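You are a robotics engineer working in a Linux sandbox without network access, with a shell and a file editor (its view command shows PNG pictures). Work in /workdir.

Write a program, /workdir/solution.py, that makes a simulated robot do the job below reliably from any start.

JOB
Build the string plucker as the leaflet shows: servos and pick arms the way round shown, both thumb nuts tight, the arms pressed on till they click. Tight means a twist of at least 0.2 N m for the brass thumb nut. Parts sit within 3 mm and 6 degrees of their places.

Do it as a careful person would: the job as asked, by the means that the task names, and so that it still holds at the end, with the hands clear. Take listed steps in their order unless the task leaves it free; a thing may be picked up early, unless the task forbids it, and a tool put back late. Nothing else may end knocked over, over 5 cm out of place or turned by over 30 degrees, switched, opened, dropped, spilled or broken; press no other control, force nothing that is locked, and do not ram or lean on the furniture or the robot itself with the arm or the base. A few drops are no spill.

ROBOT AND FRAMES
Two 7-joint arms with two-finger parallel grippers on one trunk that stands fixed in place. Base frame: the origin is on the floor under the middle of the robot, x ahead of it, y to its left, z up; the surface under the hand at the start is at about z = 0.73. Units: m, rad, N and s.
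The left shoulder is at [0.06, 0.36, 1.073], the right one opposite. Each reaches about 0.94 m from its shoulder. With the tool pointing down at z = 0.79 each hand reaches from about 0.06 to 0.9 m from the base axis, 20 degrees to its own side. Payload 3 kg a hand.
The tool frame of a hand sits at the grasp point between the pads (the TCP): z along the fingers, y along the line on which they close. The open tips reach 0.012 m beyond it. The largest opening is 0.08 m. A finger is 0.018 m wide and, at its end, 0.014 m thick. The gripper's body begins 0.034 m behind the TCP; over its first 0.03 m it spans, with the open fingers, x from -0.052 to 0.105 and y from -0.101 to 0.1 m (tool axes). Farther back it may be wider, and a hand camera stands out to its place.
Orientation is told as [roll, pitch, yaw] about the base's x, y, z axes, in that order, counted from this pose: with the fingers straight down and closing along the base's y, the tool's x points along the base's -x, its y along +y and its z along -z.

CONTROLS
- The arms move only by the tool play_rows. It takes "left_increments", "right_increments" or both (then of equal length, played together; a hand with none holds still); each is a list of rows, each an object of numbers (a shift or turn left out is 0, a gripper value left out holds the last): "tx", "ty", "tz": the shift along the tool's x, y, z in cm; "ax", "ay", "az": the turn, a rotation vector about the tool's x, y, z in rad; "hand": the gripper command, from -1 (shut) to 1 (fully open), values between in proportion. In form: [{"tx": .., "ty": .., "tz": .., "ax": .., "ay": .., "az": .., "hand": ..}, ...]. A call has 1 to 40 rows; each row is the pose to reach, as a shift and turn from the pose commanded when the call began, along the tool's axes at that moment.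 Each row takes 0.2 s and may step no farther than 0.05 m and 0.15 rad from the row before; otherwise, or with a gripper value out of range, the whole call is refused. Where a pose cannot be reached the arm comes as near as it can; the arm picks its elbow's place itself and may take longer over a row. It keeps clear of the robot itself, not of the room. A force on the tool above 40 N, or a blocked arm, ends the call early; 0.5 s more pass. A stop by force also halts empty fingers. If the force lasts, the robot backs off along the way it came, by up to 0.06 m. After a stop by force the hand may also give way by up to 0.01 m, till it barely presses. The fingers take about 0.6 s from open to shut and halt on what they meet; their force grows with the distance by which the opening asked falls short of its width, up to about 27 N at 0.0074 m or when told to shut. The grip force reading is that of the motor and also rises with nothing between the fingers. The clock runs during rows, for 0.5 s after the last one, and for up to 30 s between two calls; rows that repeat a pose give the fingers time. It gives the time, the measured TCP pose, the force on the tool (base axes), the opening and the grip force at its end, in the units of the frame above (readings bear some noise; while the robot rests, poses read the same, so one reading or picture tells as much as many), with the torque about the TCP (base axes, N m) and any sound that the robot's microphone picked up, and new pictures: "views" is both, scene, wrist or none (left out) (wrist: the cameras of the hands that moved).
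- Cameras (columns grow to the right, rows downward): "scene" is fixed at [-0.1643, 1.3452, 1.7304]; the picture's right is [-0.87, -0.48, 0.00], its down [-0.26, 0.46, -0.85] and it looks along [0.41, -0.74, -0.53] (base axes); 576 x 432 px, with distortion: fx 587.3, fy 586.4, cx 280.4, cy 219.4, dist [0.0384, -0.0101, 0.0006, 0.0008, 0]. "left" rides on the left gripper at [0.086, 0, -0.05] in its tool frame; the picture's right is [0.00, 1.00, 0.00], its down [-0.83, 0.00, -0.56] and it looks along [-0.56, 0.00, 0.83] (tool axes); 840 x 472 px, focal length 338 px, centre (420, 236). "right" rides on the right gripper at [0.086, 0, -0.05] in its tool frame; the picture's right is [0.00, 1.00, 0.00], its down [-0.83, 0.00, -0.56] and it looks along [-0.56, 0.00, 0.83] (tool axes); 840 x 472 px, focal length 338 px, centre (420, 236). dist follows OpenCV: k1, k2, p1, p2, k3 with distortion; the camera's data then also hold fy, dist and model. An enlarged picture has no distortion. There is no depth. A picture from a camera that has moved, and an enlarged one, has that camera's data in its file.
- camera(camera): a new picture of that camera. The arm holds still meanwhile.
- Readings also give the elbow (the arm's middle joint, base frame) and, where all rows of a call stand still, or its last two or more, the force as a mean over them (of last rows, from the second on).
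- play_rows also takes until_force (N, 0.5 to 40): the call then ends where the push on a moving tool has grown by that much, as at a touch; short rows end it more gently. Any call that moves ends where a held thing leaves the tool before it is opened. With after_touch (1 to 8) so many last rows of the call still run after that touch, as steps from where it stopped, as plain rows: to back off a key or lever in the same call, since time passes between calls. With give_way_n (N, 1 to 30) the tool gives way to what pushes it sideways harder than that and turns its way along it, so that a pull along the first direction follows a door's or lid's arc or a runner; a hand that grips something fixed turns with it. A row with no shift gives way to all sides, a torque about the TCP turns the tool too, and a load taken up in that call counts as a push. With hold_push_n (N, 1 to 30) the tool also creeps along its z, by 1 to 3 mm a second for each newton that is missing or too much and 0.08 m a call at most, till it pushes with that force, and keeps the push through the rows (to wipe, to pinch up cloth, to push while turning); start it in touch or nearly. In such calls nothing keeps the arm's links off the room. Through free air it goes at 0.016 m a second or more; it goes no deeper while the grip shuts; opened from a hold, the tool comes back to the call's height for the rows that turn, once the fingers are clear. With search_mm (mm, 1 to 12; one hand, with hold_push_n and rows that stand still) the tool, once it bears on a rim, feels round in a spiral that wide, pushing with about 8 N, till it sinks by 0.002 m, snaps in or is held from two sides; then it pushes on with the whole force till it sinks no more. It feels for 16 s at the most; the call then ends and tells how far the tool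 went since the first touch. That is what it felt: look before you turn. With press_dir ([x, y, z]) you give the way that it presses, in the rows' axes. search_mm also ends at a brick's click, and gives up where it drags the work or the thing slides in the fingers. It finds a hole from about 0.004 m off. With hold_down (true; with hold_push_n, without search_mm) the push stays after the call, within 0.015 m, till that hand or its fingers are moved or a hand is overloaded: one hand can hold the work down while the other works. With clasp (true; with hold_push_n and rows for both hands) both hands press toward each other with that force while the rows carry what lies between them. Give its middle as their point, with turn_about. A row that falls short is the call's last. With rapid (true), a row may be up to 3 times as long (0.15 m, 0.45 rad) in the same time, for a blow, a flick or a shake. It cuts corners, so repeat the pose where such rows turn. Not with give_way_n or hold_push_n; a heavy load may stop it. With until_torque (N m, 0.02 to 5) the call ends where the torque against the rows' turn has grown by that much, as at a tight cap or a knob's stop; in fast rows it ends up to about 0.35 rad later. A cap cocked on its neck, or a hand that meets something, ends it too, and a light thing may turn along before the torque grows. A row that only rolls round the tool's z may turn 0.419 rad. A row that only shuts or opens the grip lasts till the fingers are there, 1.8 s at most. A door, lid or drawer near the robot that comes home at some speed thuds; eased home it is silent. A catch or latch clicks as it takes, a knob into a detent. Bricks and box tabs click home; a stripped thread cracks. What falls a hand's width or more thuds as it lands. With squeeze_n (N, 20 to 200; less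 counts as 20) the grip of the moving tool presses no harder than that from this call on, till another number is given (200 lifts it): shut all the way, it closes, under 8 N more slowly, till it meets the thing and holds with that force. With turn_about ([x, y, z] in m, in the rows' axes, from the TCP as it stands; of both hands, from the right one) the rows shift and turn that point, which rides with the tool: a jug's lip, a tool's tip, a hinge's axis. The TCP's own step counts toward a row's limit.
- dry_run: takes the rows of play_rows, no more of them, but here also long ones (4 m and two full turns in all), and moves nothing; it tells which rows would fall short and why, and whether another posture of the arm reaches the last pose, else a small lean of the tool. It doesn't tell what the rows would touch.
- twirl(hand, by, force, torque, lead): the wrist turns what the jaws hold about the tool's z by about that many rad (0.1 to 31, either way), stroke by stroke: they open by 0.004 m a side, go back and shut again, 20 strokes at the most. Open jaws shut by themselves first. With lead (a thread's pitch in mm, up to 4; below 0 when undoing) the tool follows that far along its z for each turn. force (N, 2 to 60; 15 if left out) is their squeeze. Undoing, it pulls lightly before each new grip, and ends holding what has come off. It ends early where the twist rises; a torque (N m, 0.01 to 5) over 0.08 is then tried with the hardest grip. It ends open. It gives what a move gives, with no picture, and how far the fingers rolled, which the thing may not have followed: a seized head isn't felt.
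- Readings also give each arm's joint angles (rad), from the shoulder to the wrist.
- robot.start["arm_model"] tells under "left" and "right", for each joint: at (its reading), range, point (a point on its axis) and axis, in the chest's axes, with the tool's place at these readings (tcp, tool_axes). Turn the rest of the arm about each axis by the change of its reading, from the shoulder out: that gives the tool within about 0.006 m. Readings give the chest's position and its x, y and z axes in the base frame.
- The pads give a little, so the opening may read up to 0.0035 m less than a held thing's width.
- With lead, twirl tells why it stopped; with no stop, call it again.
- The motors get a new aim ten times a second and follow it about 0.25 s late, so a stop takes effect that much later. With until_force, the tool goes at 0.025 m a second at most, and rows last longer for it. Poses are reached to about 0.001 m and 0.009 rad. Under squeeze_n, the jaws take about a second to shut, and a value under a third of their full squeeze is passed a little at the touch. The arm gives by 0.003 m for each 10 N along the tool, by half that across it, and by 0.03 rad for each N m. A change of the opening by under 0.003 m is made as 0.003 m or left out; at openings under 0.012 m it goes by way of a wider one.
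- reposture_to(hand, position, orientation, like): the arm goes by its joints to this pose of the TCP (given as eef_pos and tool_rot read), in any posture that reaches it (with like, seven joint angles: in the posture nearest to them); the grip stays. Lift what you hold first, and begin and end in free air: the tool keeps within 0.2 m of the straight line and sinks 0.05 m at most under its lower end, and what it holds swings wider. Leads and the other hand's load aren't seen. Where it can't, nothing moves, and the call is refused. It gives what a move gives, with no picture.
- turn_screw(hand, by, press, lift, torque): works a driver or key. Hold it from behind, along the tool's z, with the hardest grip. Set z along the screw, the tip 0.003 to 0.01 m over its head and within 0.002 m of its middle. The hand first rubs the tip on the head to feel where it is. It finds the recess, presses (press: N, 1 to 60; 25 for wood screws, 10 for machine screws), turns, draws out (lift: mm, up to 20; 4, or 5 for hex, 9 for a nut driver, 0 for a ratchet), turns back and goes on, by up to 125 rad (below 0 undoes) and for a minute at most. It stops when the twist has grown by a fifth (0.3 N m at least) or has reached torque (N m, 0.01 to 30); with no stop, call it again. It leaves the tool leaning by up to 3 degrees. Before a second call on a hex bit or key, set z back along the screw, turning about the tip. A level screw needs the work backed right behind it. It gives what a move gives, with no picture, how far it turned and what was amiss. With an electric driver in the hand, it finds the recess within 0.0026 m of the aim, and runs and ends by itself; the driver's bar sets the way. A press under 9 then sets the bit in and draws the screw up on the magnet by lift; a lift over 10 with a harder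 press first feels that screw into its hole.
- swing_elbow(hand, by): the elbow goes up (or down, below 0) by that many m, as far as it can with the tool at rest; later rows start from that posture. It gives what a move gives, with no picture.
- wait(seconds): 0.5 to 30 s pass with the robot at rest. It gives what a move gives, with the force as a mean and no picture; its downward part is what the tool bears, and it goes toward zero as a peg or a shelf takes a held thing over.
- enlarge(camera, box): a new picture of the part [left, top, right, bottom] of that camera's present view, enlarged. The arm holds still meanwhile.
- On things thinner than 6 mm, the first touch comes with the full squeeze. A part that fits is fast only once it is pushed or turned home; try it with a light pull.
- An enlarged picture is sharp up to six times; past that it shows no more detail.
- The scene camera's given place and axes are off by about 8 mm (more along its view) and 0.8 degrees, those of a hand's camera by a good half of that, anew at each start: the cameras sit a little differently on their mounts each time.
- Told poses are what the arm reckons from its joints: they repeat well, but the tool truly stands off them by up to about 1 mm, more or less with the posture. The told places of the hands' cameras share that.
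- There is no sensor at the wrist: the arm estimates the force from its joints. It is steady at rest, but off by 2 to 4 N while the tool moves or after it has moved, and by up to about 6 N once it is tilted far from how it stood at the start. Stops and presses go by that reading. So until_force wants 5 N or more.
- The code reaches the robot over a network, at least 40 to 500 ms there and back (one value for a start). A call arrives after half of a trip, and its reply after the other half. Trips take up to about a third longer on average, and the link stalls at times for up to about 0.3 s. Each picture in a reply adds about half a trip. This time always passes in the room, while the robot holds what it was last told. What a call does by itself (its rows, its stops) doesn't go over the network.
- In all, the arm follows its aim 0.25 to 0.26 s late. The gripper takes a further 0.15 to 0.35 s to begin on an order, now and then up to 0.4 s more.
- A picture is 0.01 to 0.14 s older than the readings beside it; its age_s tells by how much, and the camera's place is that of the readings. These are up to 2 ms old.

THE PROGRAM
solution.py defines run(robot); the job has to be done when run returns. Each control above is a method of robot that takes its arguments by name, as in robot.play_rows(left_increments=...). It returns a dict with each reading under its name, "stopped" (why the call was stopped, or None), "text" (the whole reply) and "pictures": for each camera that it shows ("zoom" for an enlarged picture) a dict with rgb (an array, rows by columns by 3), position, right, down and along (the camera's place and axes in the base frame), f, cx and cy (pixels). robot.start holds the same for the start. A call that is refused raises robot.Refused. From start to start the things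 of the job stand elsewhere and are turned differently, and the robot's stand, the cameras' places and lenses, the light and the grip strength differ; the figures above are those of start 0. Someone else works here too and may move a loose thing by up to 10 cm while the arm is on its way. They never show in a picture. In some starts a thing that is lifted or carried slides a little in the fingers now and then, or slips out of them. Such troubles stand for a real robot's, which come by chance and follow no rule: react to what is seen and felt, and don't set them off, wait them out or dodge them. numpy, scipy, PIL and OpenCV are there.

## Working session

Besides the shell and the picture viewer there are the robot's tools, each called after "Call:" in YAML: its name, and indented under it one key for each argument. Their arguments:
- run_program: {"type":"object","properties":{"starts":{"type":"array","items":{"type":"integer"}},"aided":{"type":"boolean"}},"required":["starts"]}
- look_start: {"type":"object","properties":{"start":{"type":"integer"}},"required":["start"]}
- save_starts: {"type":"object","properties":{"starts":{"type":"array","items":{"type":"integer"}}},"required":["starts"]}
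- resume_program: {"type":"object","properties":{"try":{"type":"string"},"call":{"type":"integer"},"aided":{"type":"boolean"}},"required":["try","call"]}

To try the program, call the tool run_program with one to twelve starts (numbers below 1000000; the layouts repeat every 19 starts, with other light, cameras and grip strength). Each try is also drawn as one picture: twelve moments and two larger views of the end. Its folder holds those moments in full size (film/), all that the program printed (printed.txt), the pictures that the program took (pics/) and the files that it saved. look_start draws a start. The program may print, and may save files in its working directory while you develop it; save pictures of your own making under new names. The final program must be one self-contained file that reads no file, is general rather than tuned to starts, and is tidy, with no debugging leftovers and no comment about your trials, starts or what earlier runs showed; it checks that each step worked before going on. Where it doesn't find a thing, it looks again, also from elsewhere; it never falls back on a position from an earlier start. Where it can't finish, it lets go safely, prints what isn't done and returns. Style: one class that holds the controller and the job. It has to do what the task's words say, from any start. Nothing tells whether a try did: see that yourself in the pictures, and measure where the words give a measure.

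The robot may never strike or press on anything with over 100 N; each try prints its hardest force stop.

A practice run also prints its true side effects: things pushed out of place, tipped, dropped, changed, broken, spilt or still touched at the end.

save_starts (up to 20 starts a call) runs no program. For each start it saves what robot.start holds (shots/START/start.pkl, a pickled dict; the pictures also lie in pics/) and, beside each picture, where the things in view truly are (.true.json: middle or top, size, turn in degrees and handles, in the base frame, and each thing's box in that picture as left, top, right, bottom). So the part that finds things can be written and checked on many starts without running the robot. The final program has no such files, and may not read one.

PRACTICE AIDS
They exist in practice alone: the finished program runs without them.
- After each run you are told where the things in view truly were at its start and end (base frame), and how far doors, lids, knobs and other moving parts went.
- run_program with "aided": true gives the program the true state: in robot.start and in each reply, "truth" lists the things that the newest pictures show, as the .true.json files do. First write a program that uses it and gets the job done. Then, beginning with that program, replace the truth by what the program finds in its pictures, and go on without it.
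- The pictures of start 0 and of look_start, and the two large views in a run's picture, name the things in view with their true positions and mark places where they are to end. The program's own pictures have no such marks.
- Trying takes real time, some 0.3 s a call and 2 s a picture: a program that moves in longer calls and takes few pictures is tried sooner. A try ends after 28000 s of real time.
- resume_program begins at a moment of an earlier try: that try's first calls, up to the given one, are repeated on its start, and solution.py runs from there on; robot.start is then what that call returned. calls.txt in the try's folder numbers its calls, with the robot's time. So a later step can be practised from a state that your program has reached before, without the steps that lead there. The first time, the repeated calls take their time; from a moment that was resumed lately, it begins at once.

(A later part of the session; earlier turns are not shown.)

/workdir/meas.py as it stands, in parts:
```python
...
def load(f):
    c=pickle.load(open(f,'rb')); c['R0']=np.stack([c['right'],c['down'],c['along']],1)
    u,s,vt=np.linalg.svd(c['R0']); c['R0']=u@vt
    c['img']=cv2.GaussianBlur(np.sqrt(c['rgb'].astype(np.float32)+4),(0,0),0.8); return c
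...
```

View /workdir/v/a.png

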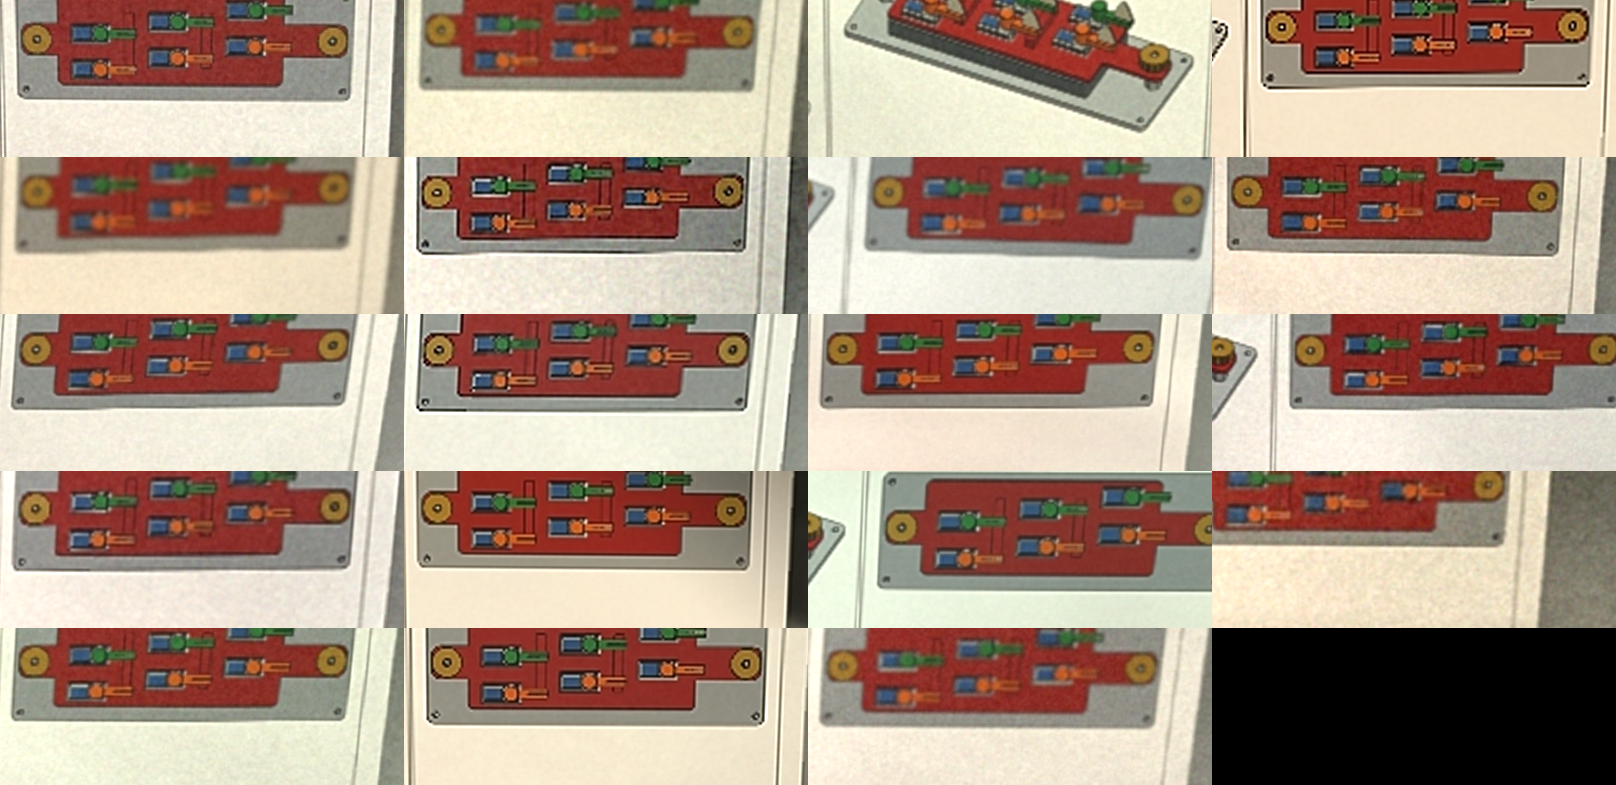

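View /workdir/v/b.png

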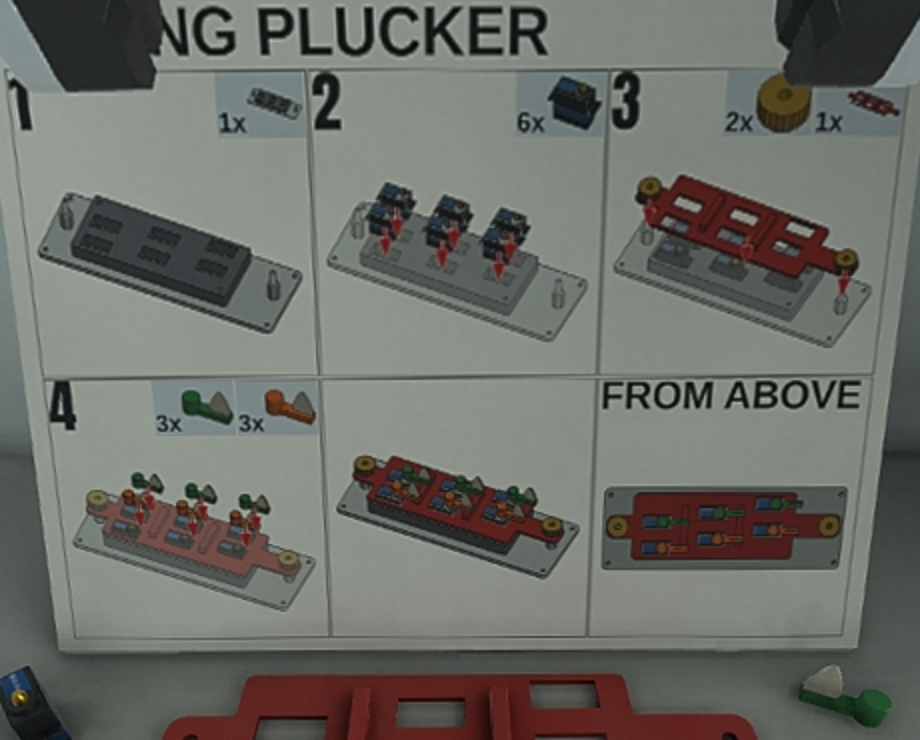

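```bash
cd /workdir && ls && cat base.py && cat e4.py
```

```text
base.py
e1.py
e2.py
e3.py
e4.py
k0.npy
m1.py
m2.py
m3.py
meas.py
pics
runs
shots
solution.py
start0
tools_mont.py
v
vw.py
import numpy as np, cv2, pickle, time
from scipy.spatial.transform import Rotation as Rot
from PIL import Image
R0=np.diag([-1.,1.,-1.])
def Rz(a): return Rot.from_euler('z',a).as_matrix()
def tool(yaw,pitch=0.,roll=0.): return Rot.from_euler('xyz',[roll,pitch,yaw]).as_matrix()@R0
class B:
    def __init__(s,robot):
        s.r=robot; s.last=robot.start if "left_eef_pos" in robot.start else robot.wait(seconds=0.5); s.cmd={}; s.n=0
        for h in ('left','right'): s.sync(h)
    def pose(s,h):
        return np.array(s.last[h+'_eef_pos']), Rot.from_euler('xyz',s.last[h+'_tool_rot']).as_matrix()@R0
    def sync(s,h): s.cmd[h]=s.pose(h)
    def rows(s,h,poses,hand=None):
        p0,Q0=s.cmd[h]; out=[]
        for p,Q in poses:
            t=Q0.T@(p-p0)*100; a=Rot.from_matrix(Q0.T@Q).as_rotvec()
            d=dict(tx=t[0],ty=t[1],tz=t[2],ax=a[0],ay=a[1],az=a[2]); d={k:float(v) for k,v in d.items()}
            if hand is not None: d['hand']=hand
            out.append(d)
        return out
    def move(s,h,p,Q=None,hand=None,step=0.04,hold=0,**kw):
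        p0,Q0=s.cmd[h]; p=np.array(p,float); Q=Q0 if Q is None else Q
        rv=Rot.from_matrix(Q0.T@Q).as_rotvec()
        n=max(1,int(np.ceil(max(np.linalg.norm(p-p0)/step,np.linalg.norm(rv)/0.14))))
        poses=[(p0+(p-p0)*k/n,Q0@Rot.from_rotvec(rv*k/n).as_matrix()) for k in range(1,n+1)]+[(p,Q)]*hold
        while poses:
            c,poses=poses[:40],poses[40:]
            s.last=s.r.play_rows(**{h+'_increments':s.rows(h,c,hand)},**kw)
            s.cmd[h]=c[-1]
            if s.last['stopped']:
                print('STOP',s.last['stopped']); s.sync(h); break
        return s.last
    def save(s,res,name):
        for k,v in res['pictures'].items():
            pickle.dump(dict(v,truth=res.get('truth'),read={a:b for a,b in s.last.items() if a.startswith(('left','right'))}),open(f'{name}.pkl','wb'))
            Image.fromarray(v['rgb']).save(f'{name}.png')
            return v
    def cam(s,h,name): return s.save(s.r.camera(camera=h),name)
    def zoom(s,h,box,name): return s.save(s.r.enlarge(camera=h,box=[int(b) for b in box]),name)
def proj(c,P):
    d=np.asarray(P)-c['position']; z=d@c['along']
    return np.stack([c['cx']+c['f']*(d@c['right'])/z,c['cy']+c['f']*(d@c['down'])/z],-1)
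CAMP=np.array([0.086,0,-0.05])
def lookat(P,yaw,pitch,dist,ang=0.45,roll=0.):
    Q=tool(yaw,pitch,roll); d=Q@np.array([-np.sin(ang),0,np.cos(ang)])
    return np.array(P)-d*dist-Q@CAMP,Q
def nomcam(b,h):
    p,Q=b.pose(h); a=np.radians(34.25)
    return dict(position=p+Q@CAMP,right=Q[:,1],down=Q@[-np.cos(a),0,-np.sin(a)],along=Q@[-np.sin(a),0,np.cos(a)],f=337.6,cx=420,cy=236)
def zoomat(b,h,P,size,name):
    c=nomcam(b,h); u=proj(c,P); z=(np.array(P)-c['position'])@c['along']
    hh=min(236,max(40,337.6*size/z/2)); w=hh*840/472
    x=np.clip(u[0],w,840-w);y=np.clip(u[1],hh,472-hh)
    return b.zoom(h,[x-w,y-hh,x+w,y+hh],name)
def run(robot):
    b=B(robot)
    for i,x in enumerate([0.55,0.72]):
        for h,s in (('left',1),('right',-1)):
            b.move(h,[x,0.24*s,1.03],tool(0,0.45 if i==0 else 0.3),hold=1)
        for h in ('left','right'): c=b.cam(h,f'sur_{h}{i}')
    b.move('left',[0.38,0.40,1.05],tool(0))
    b.move('right',[0.68,-0.02,1.03],tool(0,-0.4),hold=1)
    b.zoom('right',[140,60,700,375],'leaf')
```

```bash
cd /workdir && cat meas.py && cat m2.py && cat tools_mont.py vw.py
```

```text
import numpy as np, cv2, pickle
from scipy.spatial.transform import Rotation as Rot
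from scipy.spatial import ConvexHull
from scipy.optimize import least_squares
from PIL import Image
np.set_printoptions(precision=3,suppress=True,linewidth=200)
def Rz(a): return Rot.from_euler('z',a).as_matrix()
def load(f):
    c=pickle.load(open(f,'rb')); c['R0']=np.stack([c['right'],c['down'],c['along']],1)
    u,s,vt=np.linalg.svd(c['R0']); c['R0']=u@vt
    c['img']=cv2.GaussianBlur(np.sqrt(c['rgb'].astype(np.float32)+4),(0,0),0.8); return c
def cal(c,k): return c['position']+c['R0']@k[:3]*1e-3, c['R0']@Rot.from_rotvec(k[3:6]*1e-3).as_matrix(), c['f']*(1+(k[6]*1e-3 if len(k)>6 else 0))
def proj(c,k,P):
    p,R,f=cal(c,k); d=(P-p)@R
    return d[:,:2]/d[:,2:]*f+[c['cx']-0.5,c['cy']-0.5]
def back(c,k,uv,z):
    p,R,f=cal(c,k); d=np.c_[(np.atleast_2d(uv)-[c['cx']-.5,c['cy']-.5])/f,np.ones(len(np.atleast_2d(uv)))]@R.T
    return p+d*((z-p[2])/d[:,2:])
def search(c,uv,n,rad):
    s=np.arange(-rad-1,rad+1.01,0.5); t=np.c_[-n[:,1],n[:,0]]
    pr=0
    for o in(-2,0,2):
        q=(uv[:,None]+n[:,None]*s[None,:,None]+o*t[:,None]).astype(np.float32)
        pr=pr+cv2.remap(c['img'],q[...,0],q[...,1],cv2.INTER_LINEAR,borderMode=cv2.BORDER_REPLICATE)/3
    g=np.linalg.norm(pr[:,2:]-pr[:,:-2],axis=2); s=s[1:-1]
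    i=np.argmax(g[:,1:-1],1)+1; r=np.arange(len(i)); a,b,d=g[r,i-1],g[r,i],g[r,i+1]
    off=s[i]+0.5*0.5*(a-d)/np.minimum(a-2*b+d,-1e-6)
    ok=(b>=a)&(b>=d)&(b>0.15)&(uv[:,0]>4)&(uv[:,0]<835)&(uv[:,1]>4)&(uv[:,1]<467)
    return uv+n*off[:,None],ok
def seg(a,b,n=8,m=0.15):
    t=np.linspace(m,1-m,n)[:,None]; a=np.array(a,float);b=np.array(b,float)
    return a+(b-a)*t,np.tile((b-a)/np.linalg.norm(b-a),(n,1))
def rect(x,y,l,w,z,n=8,m=0.15):
    c=[(x-l/2,y-w/2,z),(x+l/2,y-w/2,z),(x+l/2,y+w/2,z),(x-l/2,y+w/2,z)]
    return [seg(c[i],c[(i+1)%4],n,m) for i in range(4)]
def circ(x,y,r,z,n=24):
    a=np.arange(n)*2*np.pi/n
    return [(np.c_[x+r*np.cos(a),y+r*np.sin(a),np.full(n,z)],np.c_[-np.sin(a),np.cos(a),0*a])]
def cat(L): return np.concatenate([l[0] for l in L]),np.concatenate([l[1] for l in L])
def fit(cams,fun,x0,sig,rads):
    x=x0.copy()
    for rad in rads:
        obs=[]
        for c in cams:
            k,P,T=fun(x,c); uv=proj(c,k,P); t=proj(c,k,P+T*1e-4)-uv; t/=np.linalg.norm(t,axis=1)[:,None]; n=np.c_[t[:,1],-t[:,0]]
            sc=c['f']/np.linalg.norm(P.mean(0)-c['position'])*1e-3
            q,ok=search(c,uv,n,max(2,np.ceil(rad*sc))); obs.append((q,n,ok,sc))
        def res(x,split=False):
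            out=[]
            for c,(q,n,ok,sc) in zip(cams,obs):
                k,P,T=fun(x,c); out.append((((proj(c,k,P)-q)*n).sum(1)/sc)[ok])
            return out if split else np.concatenate(out+[(x-x0)/sig*0.1])
        x=least_squares(res,x,loss='cauchy',f_scale=rad/6,x_scale='jac',diff_step=None).x
    print('res mm',[ (len(r),round(float(np.median(abs(r))),3)) for r in res(x,True)])
    return x
def draw(c,k,P,g=0.6):
    im=(255*(c['rgb']/255.)**g).astype(np.uint8).copy()
    for u in proj(c,k,P): cv2.circle(im,tuple(int(v) for v in np.round(u*16)),12,(255,0,255),-1,cv2.LINE_AA,4)
    return im[::-1,::-1]
def ring(x,y,l,w,r,z,n=4):
    a=np.linspace(0,np.pi/2,n); o=[]
    for k,(sx,sy) in enumerate([(1,1),(-1,1),(-1,-1),(1,-1)]):
        o.append(np.c_[x+sx*(l/2-r)+r*np.cos(a+k*np.pi/2),y+sy*(w/2-r)+r*np.sin(a+k*np.pi/2),np.full(n,z)])
    return np.concatenate(o)
def disc(x,y,r,z,n=24,ph=0):
    a=np.arange(n)*2*np.pi/n+ph; return np.c_[x+r*np.cos(a),y+r*np.sin(a),np.full(n,z)]
def box(x,y,l,w,z0,z1,r=0.01,e=0.):
    if e==0: return np.r_[ring(x,y,l,w,r,z0),ring(x,y,l,w,r,z1)]
    return np.concatenate([ring(x,y,l-2*d,w-2*d,max(r-d,0.01),z) for d,z in[(e,z0),(.3*e,z0+.3*e),(0,z0+e),(0,z1-e),(.3*e,z1-.3*e),(e,z1)]])
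def lathe(x,y,prof,n=24,ph=0): return np.concatenate([disc(x,y,r,z,n,ph) for r,z in prof])
def contour(solids,loops,eye,step):
    V=np.concatenate(solids+loops); o=0; E=[]
    w=V.mean(0)-eye; w/=np.linalg.norm(w); u=np.cross(w,[.3,.5,.1]); u/=np.linalg.norm(u); d=(V-eye)@np.c_[u,np.cross(w,u),w]; uv=(d[:,:2]/d[:,2:]*1000).astype(np.float32)
    for s in solids:
        h=cv2.convexHull(uv[o:o+len(s)],returnPoints=False)[:,0]+o; E+=list(zip(h,np.roll(h,-1))); o+=len(s)
    for l in loops:
        n=np.cross(l-l.mean(0),np.roll(l,-1,0)-l.mean(0)).sum(0); h=np.arange(len(l))+o
        if n@(eye-l[0])>0.15*np.linalg.norm(n)*np.linalg.norm(eye-l[0]): E+=list(zip(h,np.roll(h,-1)))
        o+=len(l)
    E=np.array(E); L=np.linalg.norm(V[E[:,0]]-V[E[:,1]],axis=1); cs=np.r_[0,np.cumsum(L)]; s=np.arange(step/2,cs[-1],step); k=np.searchsorted(cs,s,'right')-1; t=(s-cs[k])/L[k]
    i,j=E[k].T; P=V[i]*(1-t[:,None])+V[j]*t[:,None]; vis=np.ones(len(P),bool)
    for s in solids:
        q=np.unique(ConvexHull(s).equations.round(5),axis=0); a=P@q[:,:3].T+q[:,3]+0.05; b=(eye-P)@q[:,:3].T
        tt=-a/np.where(abs(b)<1e-9,1e-9,b); lo=np.where(b<0,tt,0).max(1); hi=np.where(b>=0,tt,1).min(1); vis&=~(np.maximum(lo,0)<hi)
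    return i[vis],j[vis],t[vis]
def fitm(cams,groups,k,pose,model,par,rads,step=1.,fix=(),free=(1.,3.),out=None,cols=2,scale=0.8,show=None):
    names=list(par); ng=max(groups)+1
    x0=np.r_[[par[n] for n in names],pose[:3],pose[3]*1e3,np.zeros(6*ng)]; m=len(names)
    sig=np.r_[[1e-3 if n in fix else 3 for n in names],10,10,10,100,np.tile([free[0]]*3+[free[1]]*3,ng)]
    def world(x,g,V):
        e=x[m+4+6*g:m+10+6*g]; R=Rot.from_rotvec(e[3:]*1e-3).as_matrix()@Rz(x[m+3]*1e-3); return R,(x[m:m+3]+e[:3])
    x=x0.copy()
    for rad in rads:
        S,Lp=model(**dict(zip(names,x))); V=np.concatenate(S+Lp); obs=[]
        for c,g in zip(cams,groups):
            R,p=world(x,g,V); i,j,t=contour(S,Lp,R.T@(cal(c,k)[0]*1e3-p),step); t=t[:,None]
            W=(V@R.T+p)*1e-3; P=W[i]*(1-t)+W[j]*t; uv=proj(c,k,P); tn=proj(c,k,W[j])-proj(c,k,W[i]); tn/=np.linalg.norm(tn,axis=1)[:,None]; n=np.c_[tn[:,1],-tn[:,0]]
            sc=c['f']/np.linalg.norm(P.mean(0)-c['position'])*1e-3
            q,ok=search(c,uv,n,max(2,np.ceil(rad*sc))); obs.append((i,j,t,q,n,ok,sc,P))
        def res(x,split=False):
            S,Lp=model(**dict(zip(names,x))); V=np.concatenate(S+Lp); o=[]
            for c,g,(i,j,t,q,n,ok,sc,_) in zip(cams,groups,obs):
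                R,p=world(x,g,V); W=(V@R.T+p)*1e-3
                o.append((((proj(c,k,W[i]*(1-t)+W[j]*t)-q)*n).sum(1)/sc)[ok])
            return o if split else np.concatenate(o)
        for it in range(2):
            r=res(x); J=np.stack([(res(x+e*1e-3)-r)*1e3 for e in np.eye(len(x))],1); dx=np.zeros(len(x))
            for _ in range(6):
                w=1/(1+((r+J@dx)/(rad/4))**2)/0.3**2
                dx=-np.linalg.solve(J.T@(J*w[:,None])+np.diag(sig**-2.),J.T@(w*r)+(x-x0)/sig**2)
            x=x+dx
    print('res',[(len(r),round(float(np.median(abs(r))),3)) for r in res(x,True)])
    print({n:round(float(v),2) for n,v in zip(names,x)},x[m:m+4]); print(x[m+4:].reshape(-1,6))
    if out:
        from tools_mont import mont
        ims=[draw(c,k,o[-1]) for c,o in zip(cams,obs)]
        mont([ims[i] for i in show] if show else ims,out,cols,scale)
    return x
from meas import *
import glob,sys
d='runs/005_start0/'; k=np.array([2.1,-2.0,-0.5,1.5,6.5,-7.5])
def frame(l,w,bx,bl,bw,z0,X,L,W,th,s0,s1,zs,zh,rs,rh):
    S=[box(bx,0,bl,bw,z0,0,4),box(X,0,L,W,z0-th,z0,6)]
    for s in(s0,s1): S+=[lathe(s,0,[(rs,zh),(rs,zs-1),(rs-1,zs)]),lathe(s,0,[(rh,z0),(rh,zh)],6,np.pi/6)]
    return S,[ring(i*66,i*10.5+j*31.5,l,w,0.01,0) for i in(-1,0,1) for j in(-.5,.5)]
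def servo(l,w,h,tl,tw,t0,t1,b0,b1,be,sx,rb,hb,rs,hs,hc,rt,lx,ll,lw,wz,ww,wh):
    S=[box(0,0,l,w,0,h,1,1),box(0,0,tl,tw,t0,t1,.4,.4),box(0,0,l+be,w+be,b0,b1,.8),lathe(sx,0,[(rb,h-1),(rb,hb-.7),(rb-.7,hb)]),lathe(sx,0,[(rs,hb),(rs,hc),(rt,hs)])]
    return S,[ring(lx,0,ll,lw,.01,h+.05),ring(wz,0,wh,ww,.01,-l/2-.2)[:,::-1],ring(0,0,l+be,w+be,.8,b1),ring(0,0,l+be,w+be,.8,b0)]
def arm(r,h,c,e,w,bh,px,pw,pz,p2,z2,pt,H,th):
    o=np.array([(px-pw+1,bh),(px-pw,pz),(px-p2,z2),(px-pt,H),(px+pt,H),(px+p2,z2),(px+pw,pz),(px+pw-1,bh)])
    return [lathe(0,0,[(r,0),(r,h-c),(r-c,h)]),box(e/2,0,e,w,0,bh,.8,.8),np.array([(a,y,b) for a,b in o for y in(-th/2,th/2)])],[disc(0,0,r-c,h)]
def plate(l,w,t,bx,bl,bw,X,L,W,s0,s1,rh,r0,r1,rw,rl,h):
    S=[box(bx,0,bl,bw,0,t,4),box(X,0,L,W,0,t,11),box(r0,0,rw,rl,t,h,.8,.8),box(r1,0,rw,rl,t,h,.8,.8)]
    return S,[ring(i*66,i*10.5+j*31.5,l,w,0.01,t) for i in(-1,0,1) for j in(-.5,.5)]+[disc(s,0,rh,t) for s in(s0,s1)]
a=sys.argv[1]
if a=='f':
    fs=sorted(glob.glob(d+'fr*.pkl')); cams=[load(f) for f in fs]
    g=[int(f[len(d)+2]) for f in fs]; g[0]=6;g[4]=7;g[9]=8
    fitm(cams,g,k,[644.2,118.15,755.7,-1.443],frame,dict(l=33,w=17,bx=2,bl=188,bw=80,z0=-18,X=14,L=286,W=98,th=4,s0=-111,s1=139,zs=20,zh=2,rs=3,rh=7),[1.5,1.5,1,.6,.4],2,out='v/a.png',show=[1,3,7,10])
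if a=='s':
    cams=[load(d+f'sv{i}.pkl') for i in range(5)]
    fitm(cams,range(5),k,[511,398,730,np.radians(42)],servo,dict(l=32,w=16,h=29,tl=43,tw=15,t0=15,t1=17,b0=6.5,b1=14,be=.2,sx=8,rb=6.5,hb=32,rs=3,hs=38,hc=36,rt=1.7,lx=-7,ll=15.5,lw=10.4,wz=23,ww=8,wh=4.5),[2,1.5,1.5,1,1,.6,.4,.3],.7,out='v/b.png',show=[0,1,2,3])
if a=='a':
    cams=[load(d+f'arm{i}.pkl') for i in range(2,6)]
    fitm(cams,range(4),k,[441.7,62,730,np.radians(98)],arm,dict(r=7,h=14,c=.8,e=31,w=8,bh=6,px=23,pw=8,pz=10,p2=5,z2=20,pt=1,H=26,th=1.2),[2,1.5,1.5,1,1,.6,.4,.3],.7,out='v/c.png')
if a=='p':
    fs=sorted(glob.glob(d+'pl?_*.pkl'))+[d+'fr2.pkl',d+'fr4.pkl',d+'fr1.pkl']; cams=[load(f) for f in fs]
    fitm(cams,[0,0,1,1,2,3,4],k,[775,124,730,np.radians(-90)],plate,dict(l=34,w=18,t=4,bx=2,bl=188,bw=78,X=14,L=278,W=28,s0=-111,s1=139,rh=3.7,r0=-33,r1=33,rw=8,rl=50,h=13),[2,2,1.5,1.5,1,1,.6,.4],1.5,out='v/d.png',show=[0,1,2,3])
import sys
from PIL import Image
def mont(files,out,cols,scale=1.0):
    ims=[Image.open(f).convert('RGB') if isinstance(f,str) else Image.fromarray(f) for f in files]
    w=max(i.width for i in ims);h=max(i.height for i in ims)
    w=int(w*scale);h=int(h*scale)
    rows=(len(ims)+cols-1)//cols
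    M=Image.new('RGB',(w*cols,h*rows))
    for k,i in enumerate(ims):
        if scale!=1: i=i.resize((int(i.width*scale),int(i.height*scale)),Image.LANCZOS)
        M.paste(i,((k%cols)*w,(k//cols)*h))
    M.save(out)
if __name__=='__main__':
    mont(sys.argv[4:],sys.argv[1],int(sys.argv[2]),float(sys.argv[3]))
import sys,numpy as np
from PIL import Image
from tools_mont import mont
out,cols,scale,gam=sys.argv[1],int(sys.argv[2]),float(sys.argv[3]),float(sys.argv[4])
f=lambda n:(255*(np.array(Image.open(n).convert('RGB').rotate(180))/255.)**gam).astype(np.uint8)
mont([f(n) for n in sys.argv[5:]],out,cols,scale)
```

View /workdir/start0/pics/000_scene.png

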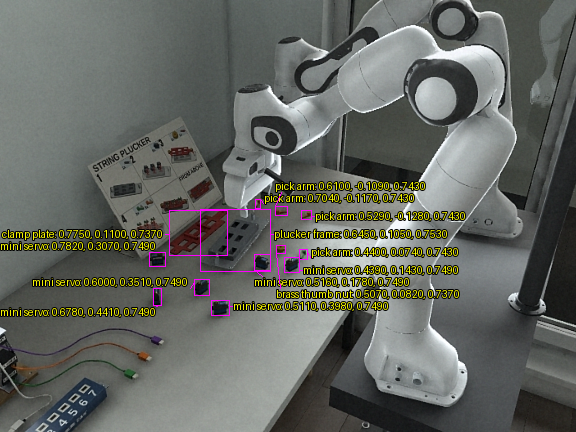

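```bash
cd /workdir && python vw.py v/a.png 2 0.9 0.8 runs/006_start5/sur_left1.png runs/006_start5/sur_right1.png runs/006_start5/sur_left0.png runs/006_start5/sur_right0.png && python -c "
import json
for n in (0,5):
    t=json.load(open(f'shots/{n}/pics/000_scene.true.json'))
    print(type(t))
    for o in (t if isinstance(t,list) else t.get('things',t)): print(o)
" | cut -c1-260
```

```text
<class 'dict'>
{'name': 'plucker frame', 'centre': [0.645, 0.105, 0.753], 'size': [0.286, 0.098, 0.046], 'yaw': -83.0, 'tilt': 0, 'foot_top_z': [0.73, 0.776], 'box': [200, 209, 270, 271]}
{'name': 'clamp plate', 'centre': [0.775, 0.11, 0.737], 'size': [0.278, 0.078, 0.013], 'yaw': -90.0, 'tilt': 0, 'foot_top_z': [0.73, 0.743], 'box': [169, 210, 227, 255]}
{'name': 'mini servo', 'centre': [0.516, 0.178, 0.749], 'size': [0.043, 0.016, 0.038], 'yaw': -1.0, 'tilt': 0, 'foot_top_z': [0.73, 0.768], 'box': [254, 254, 270, 270]}
{'name': 'mini servo', 'centre': [0.511, 0.398, 0.749], 'size': [0.043, 0.016, 0.038], 'yaw': 42.0, 'tilt': 0, 'foot_top_z': [0.73, 0.768], 'box': [211, 300, 229, 315]}
{'name': 'mini servo', 'centre': [0.439, 0.143, 0.749], 'size': [0.043, 0.016, 0.038], 'yaw': 69.0, 'tilt': 0, 'foot_top_z': [0.73, 0.768], 'box': [284, 257, 299, 272]}
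{'name': 'mini servo', 'centre': [0.782, 0.307, 0.749], 'size': [0.043, 0.016, 0.038], 'yaw': -139.0, 'tilt': 0, 'foot_top_z': [0.73, 0.768], 'box': [149, 252, 165, 266]}
{'name': 'mini servo', 'centre': [0.6, 0.351, 0.749], 'size': [0.043, 0.016, 0.038], 'yaw': 83.0, 'tilt': 0, 'foot_top_z': [0.73, 0.768], 'box': [194, 279, 209, 295]}
{'name': 'mini servo', 'centre': [0.678, 0.441, 0.749], 'size': [0.043, 0.016, 0.038], 'yaw': 127.0, 'tilt': 0, 'foot_top_z': [0.73, 0.768], 'box': [153, 288, 161, 305]}
{'name': 'pick arm', 'centre': [0.529, -0.128, 0.743], 'size': [0.038, 0.014, 0.026], 'yaw': 66.0, 'tilt': 0, 'foot_top_z': [0.73, 0.756], 'box': [301, 210, 311, 219]}
{'name': 'pick arm', 'centre': [0.704, -0.117, 0.743], 'size': [0.038, 0.014, 0.026], 'yaw': 108.0, 'tilt': 0, 'foot_top_z': [0.73, 0.756], 'box': [255, 199, 260, 208]}
{'name': 'pick arm', 'centre': [0.61, -0.109, 0.743], 'size': [0.038, 0.014, 0.026], 'yaw': -137.0, 'tilt': 0, 'foot_top_z': [0.73, 0.756], 'box': [275, 206, 287, 215]}
{'name': 'pick arm', 'centre': [0.795, -0.077, 0.743], 'size': [0.038, 0.014, 0.026], 'yaw': 65.0, 'tilt': 0, 'foot_top_z': [0.73, 0.756]}
{'name': 'pick arm', 'centre': [0.44, 0.074, 0.743], 'size': [0.038, 0.014, 0.026], 'yaw': 98.0, 'tilt': 0, 'foot_top_z': [0.73, 0.756], 'box': [299, 249, 307, 259]}
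{'name': 'pick arm', 'centre': [0.781, -0.21, 0.743], 'size': [0.038, 0.014, 0.026], 'yaw': -73.0, 'tilt': 0, 'foot_top_z': [0.73, 0.756]}
{'name': 'brass thumb nut', 'centre': [0.507, 0.082, 0.737], 'size': [0.026, 0.026, 0.015], 'yaw': 149.0, 'tilt': 0, 'foot_top_z': [0.73, 0.745], 'box': [276, 245, 285, 253]}
{'name': 'brass thumb nut', 'centre': [0.67, -0.273, 0.737], 'size': [0.026, 0.026, 0.015], 'yaw': -21.0, 'tilt': 0, 'foot_top_z': [0.73, 0.745]}
<class 'dict'>
{'name': 'plucker frame', 'centre': [0.739, -0.12, 0.753], 'size': [0.286, 0.098, 0.046], 'yaw': -96.0, 'tilt': 0, 'foot_top_z': [0.73, 0.776], 'box': [220, 183, 321, 251]}
{'name': 'clamp plate', 'centre': [0.873, 0.035, 0.737], 'size': [0.278, 0.078, 0.013], 'yaw': -89.0, 'tilt': 0, 'foot_top_z': [0.73, 0.743], 'box': [130, 217, 216, 279]}
{'name': 'mini servo', 'centre': [0.563, 0.017, 0.749], 'size': [0.043, 0.016, 0.038], 'yaw': -70.0, 'tilt': 0, 'foot_top_z': [0.73, 0.768], 'box': [342, 237, 354, 264]}
{'name': 'mini servo', 'centre': [0.85, 0.243, 0.749], 'size': [0.043, 0.016, 0.038], 'yaw': 61.0, 'tilt': 0, 'foot_top_z': [0.73, 0.768], 'box': [113, 277, 144, 305]}
{'name': 'mini servo', 'centre': [0.641, 0.295, 0.749], 'size': [0.043, 0.016, 0.038], 'yaw': 104.0, 'tilt': 0, 'foot_top_z': [0.73, 0.768], 'box': [239, 313, 255, 346]}
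{'name': 'mini servo', 'centre': [0.798, 0.391, 0.749], 'size': [0.043, 0.016, 0.038], 'yaw': 36.0, 'tilt': 0, 'foot_top_z': [0.73, 0.768], 'box': [83, 335, 120, 366]}
{'name': 'mini servo', 'centre': [0.639, 0.169, 0.749], 'size': [0.043, 0.016, 0.038], 'yaw': 30.0, 'tilt': 0, 'foot_top_z': [0.73, 0.768], 'box': [263, 273, 293, 299]}
{'name': 'mini servo', 'centre': [0.771, 0.253, 0.749], 'size': [0.043, 0.016, 0.038], 'yaw': 60.0, 'tilt': 0, 'foot_top_z': [0.73, 0.768], 'box': [158, 287, 189, 316]}
{'name': 'pick arm', 'centre': [0.762, 0.161, 0.743], 'size': [0.038, 0.014, 0.026], 'yaw': -160.0, 'tilt': 0, 'foot_top_z': [0.73, 0.756], 'box': [194, 268, 218, 286]}
{'name': 'pick arm', 'centre': [0.602, -0.083, 0.743], 'size': [0.038, 0.014, 0.026], 'yaw': 148.0, 'tilt': 0, 'foot_top_z': [0.73, 0.756], 'box': [329, 225, 347, 240]}
{'name': 'pick arm', 'centre': [0.601, -0.204, 0.743], 'size': [0.038, 0.014, 0.026], 'yaw': -47.0, 'tilt': 0, 'foot_top_z': [0.73, 0.756], 'box': [345, 201, 358, 218]}
{'name': 'pick arm', 'centre': [0.842, -0.262, 0.743], 'size': [0.038, 0.014, 0.026], 'yaw': 77.0, 'tilt': 0, 'foot_top_z': [0.73, 0.756], 'box': [245, 187, 258, 199]}
{'name': 'pick arm', 'centre': [0.929, -0.205, 0.743], 'size': [0.038, 0.014, 0.026], 'yaw': 92.0, 'tilt': 0, 'foot_top_z': [0.73, 0.756], 'box': [201, 192, 211, 204]}
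{'name': 'pick arm', 'centre': [0.731, 0.077, 0.743], 'size': [0.038, 0.014, 0.026], 'yaw': -10.0, 'tilt': 0, 'foot_top_z': [0.73, 0.756], 'box': [233, 248, 253, 267]}
{'name': 'brass thumb nut', 'centre': [0.707, 0.44, 0.737], 'size': [0.026, 0.026, 0.015], 'yaw': 92.0, 'tilt': 0, 'foot_top_z': [0.73, 0.745], 'box': [136, 379, 160, 402]}
{'name': 'brass thumb nut', 'centre': [0.664, 0.094, 0.737], 'size': [0.026, 0.026, 0.015], 'yaw': 151.0, 'tilt': 0, 'foot_top_z': [0.73, 0.745], 'box': [270, 261, 285, 275]}
```

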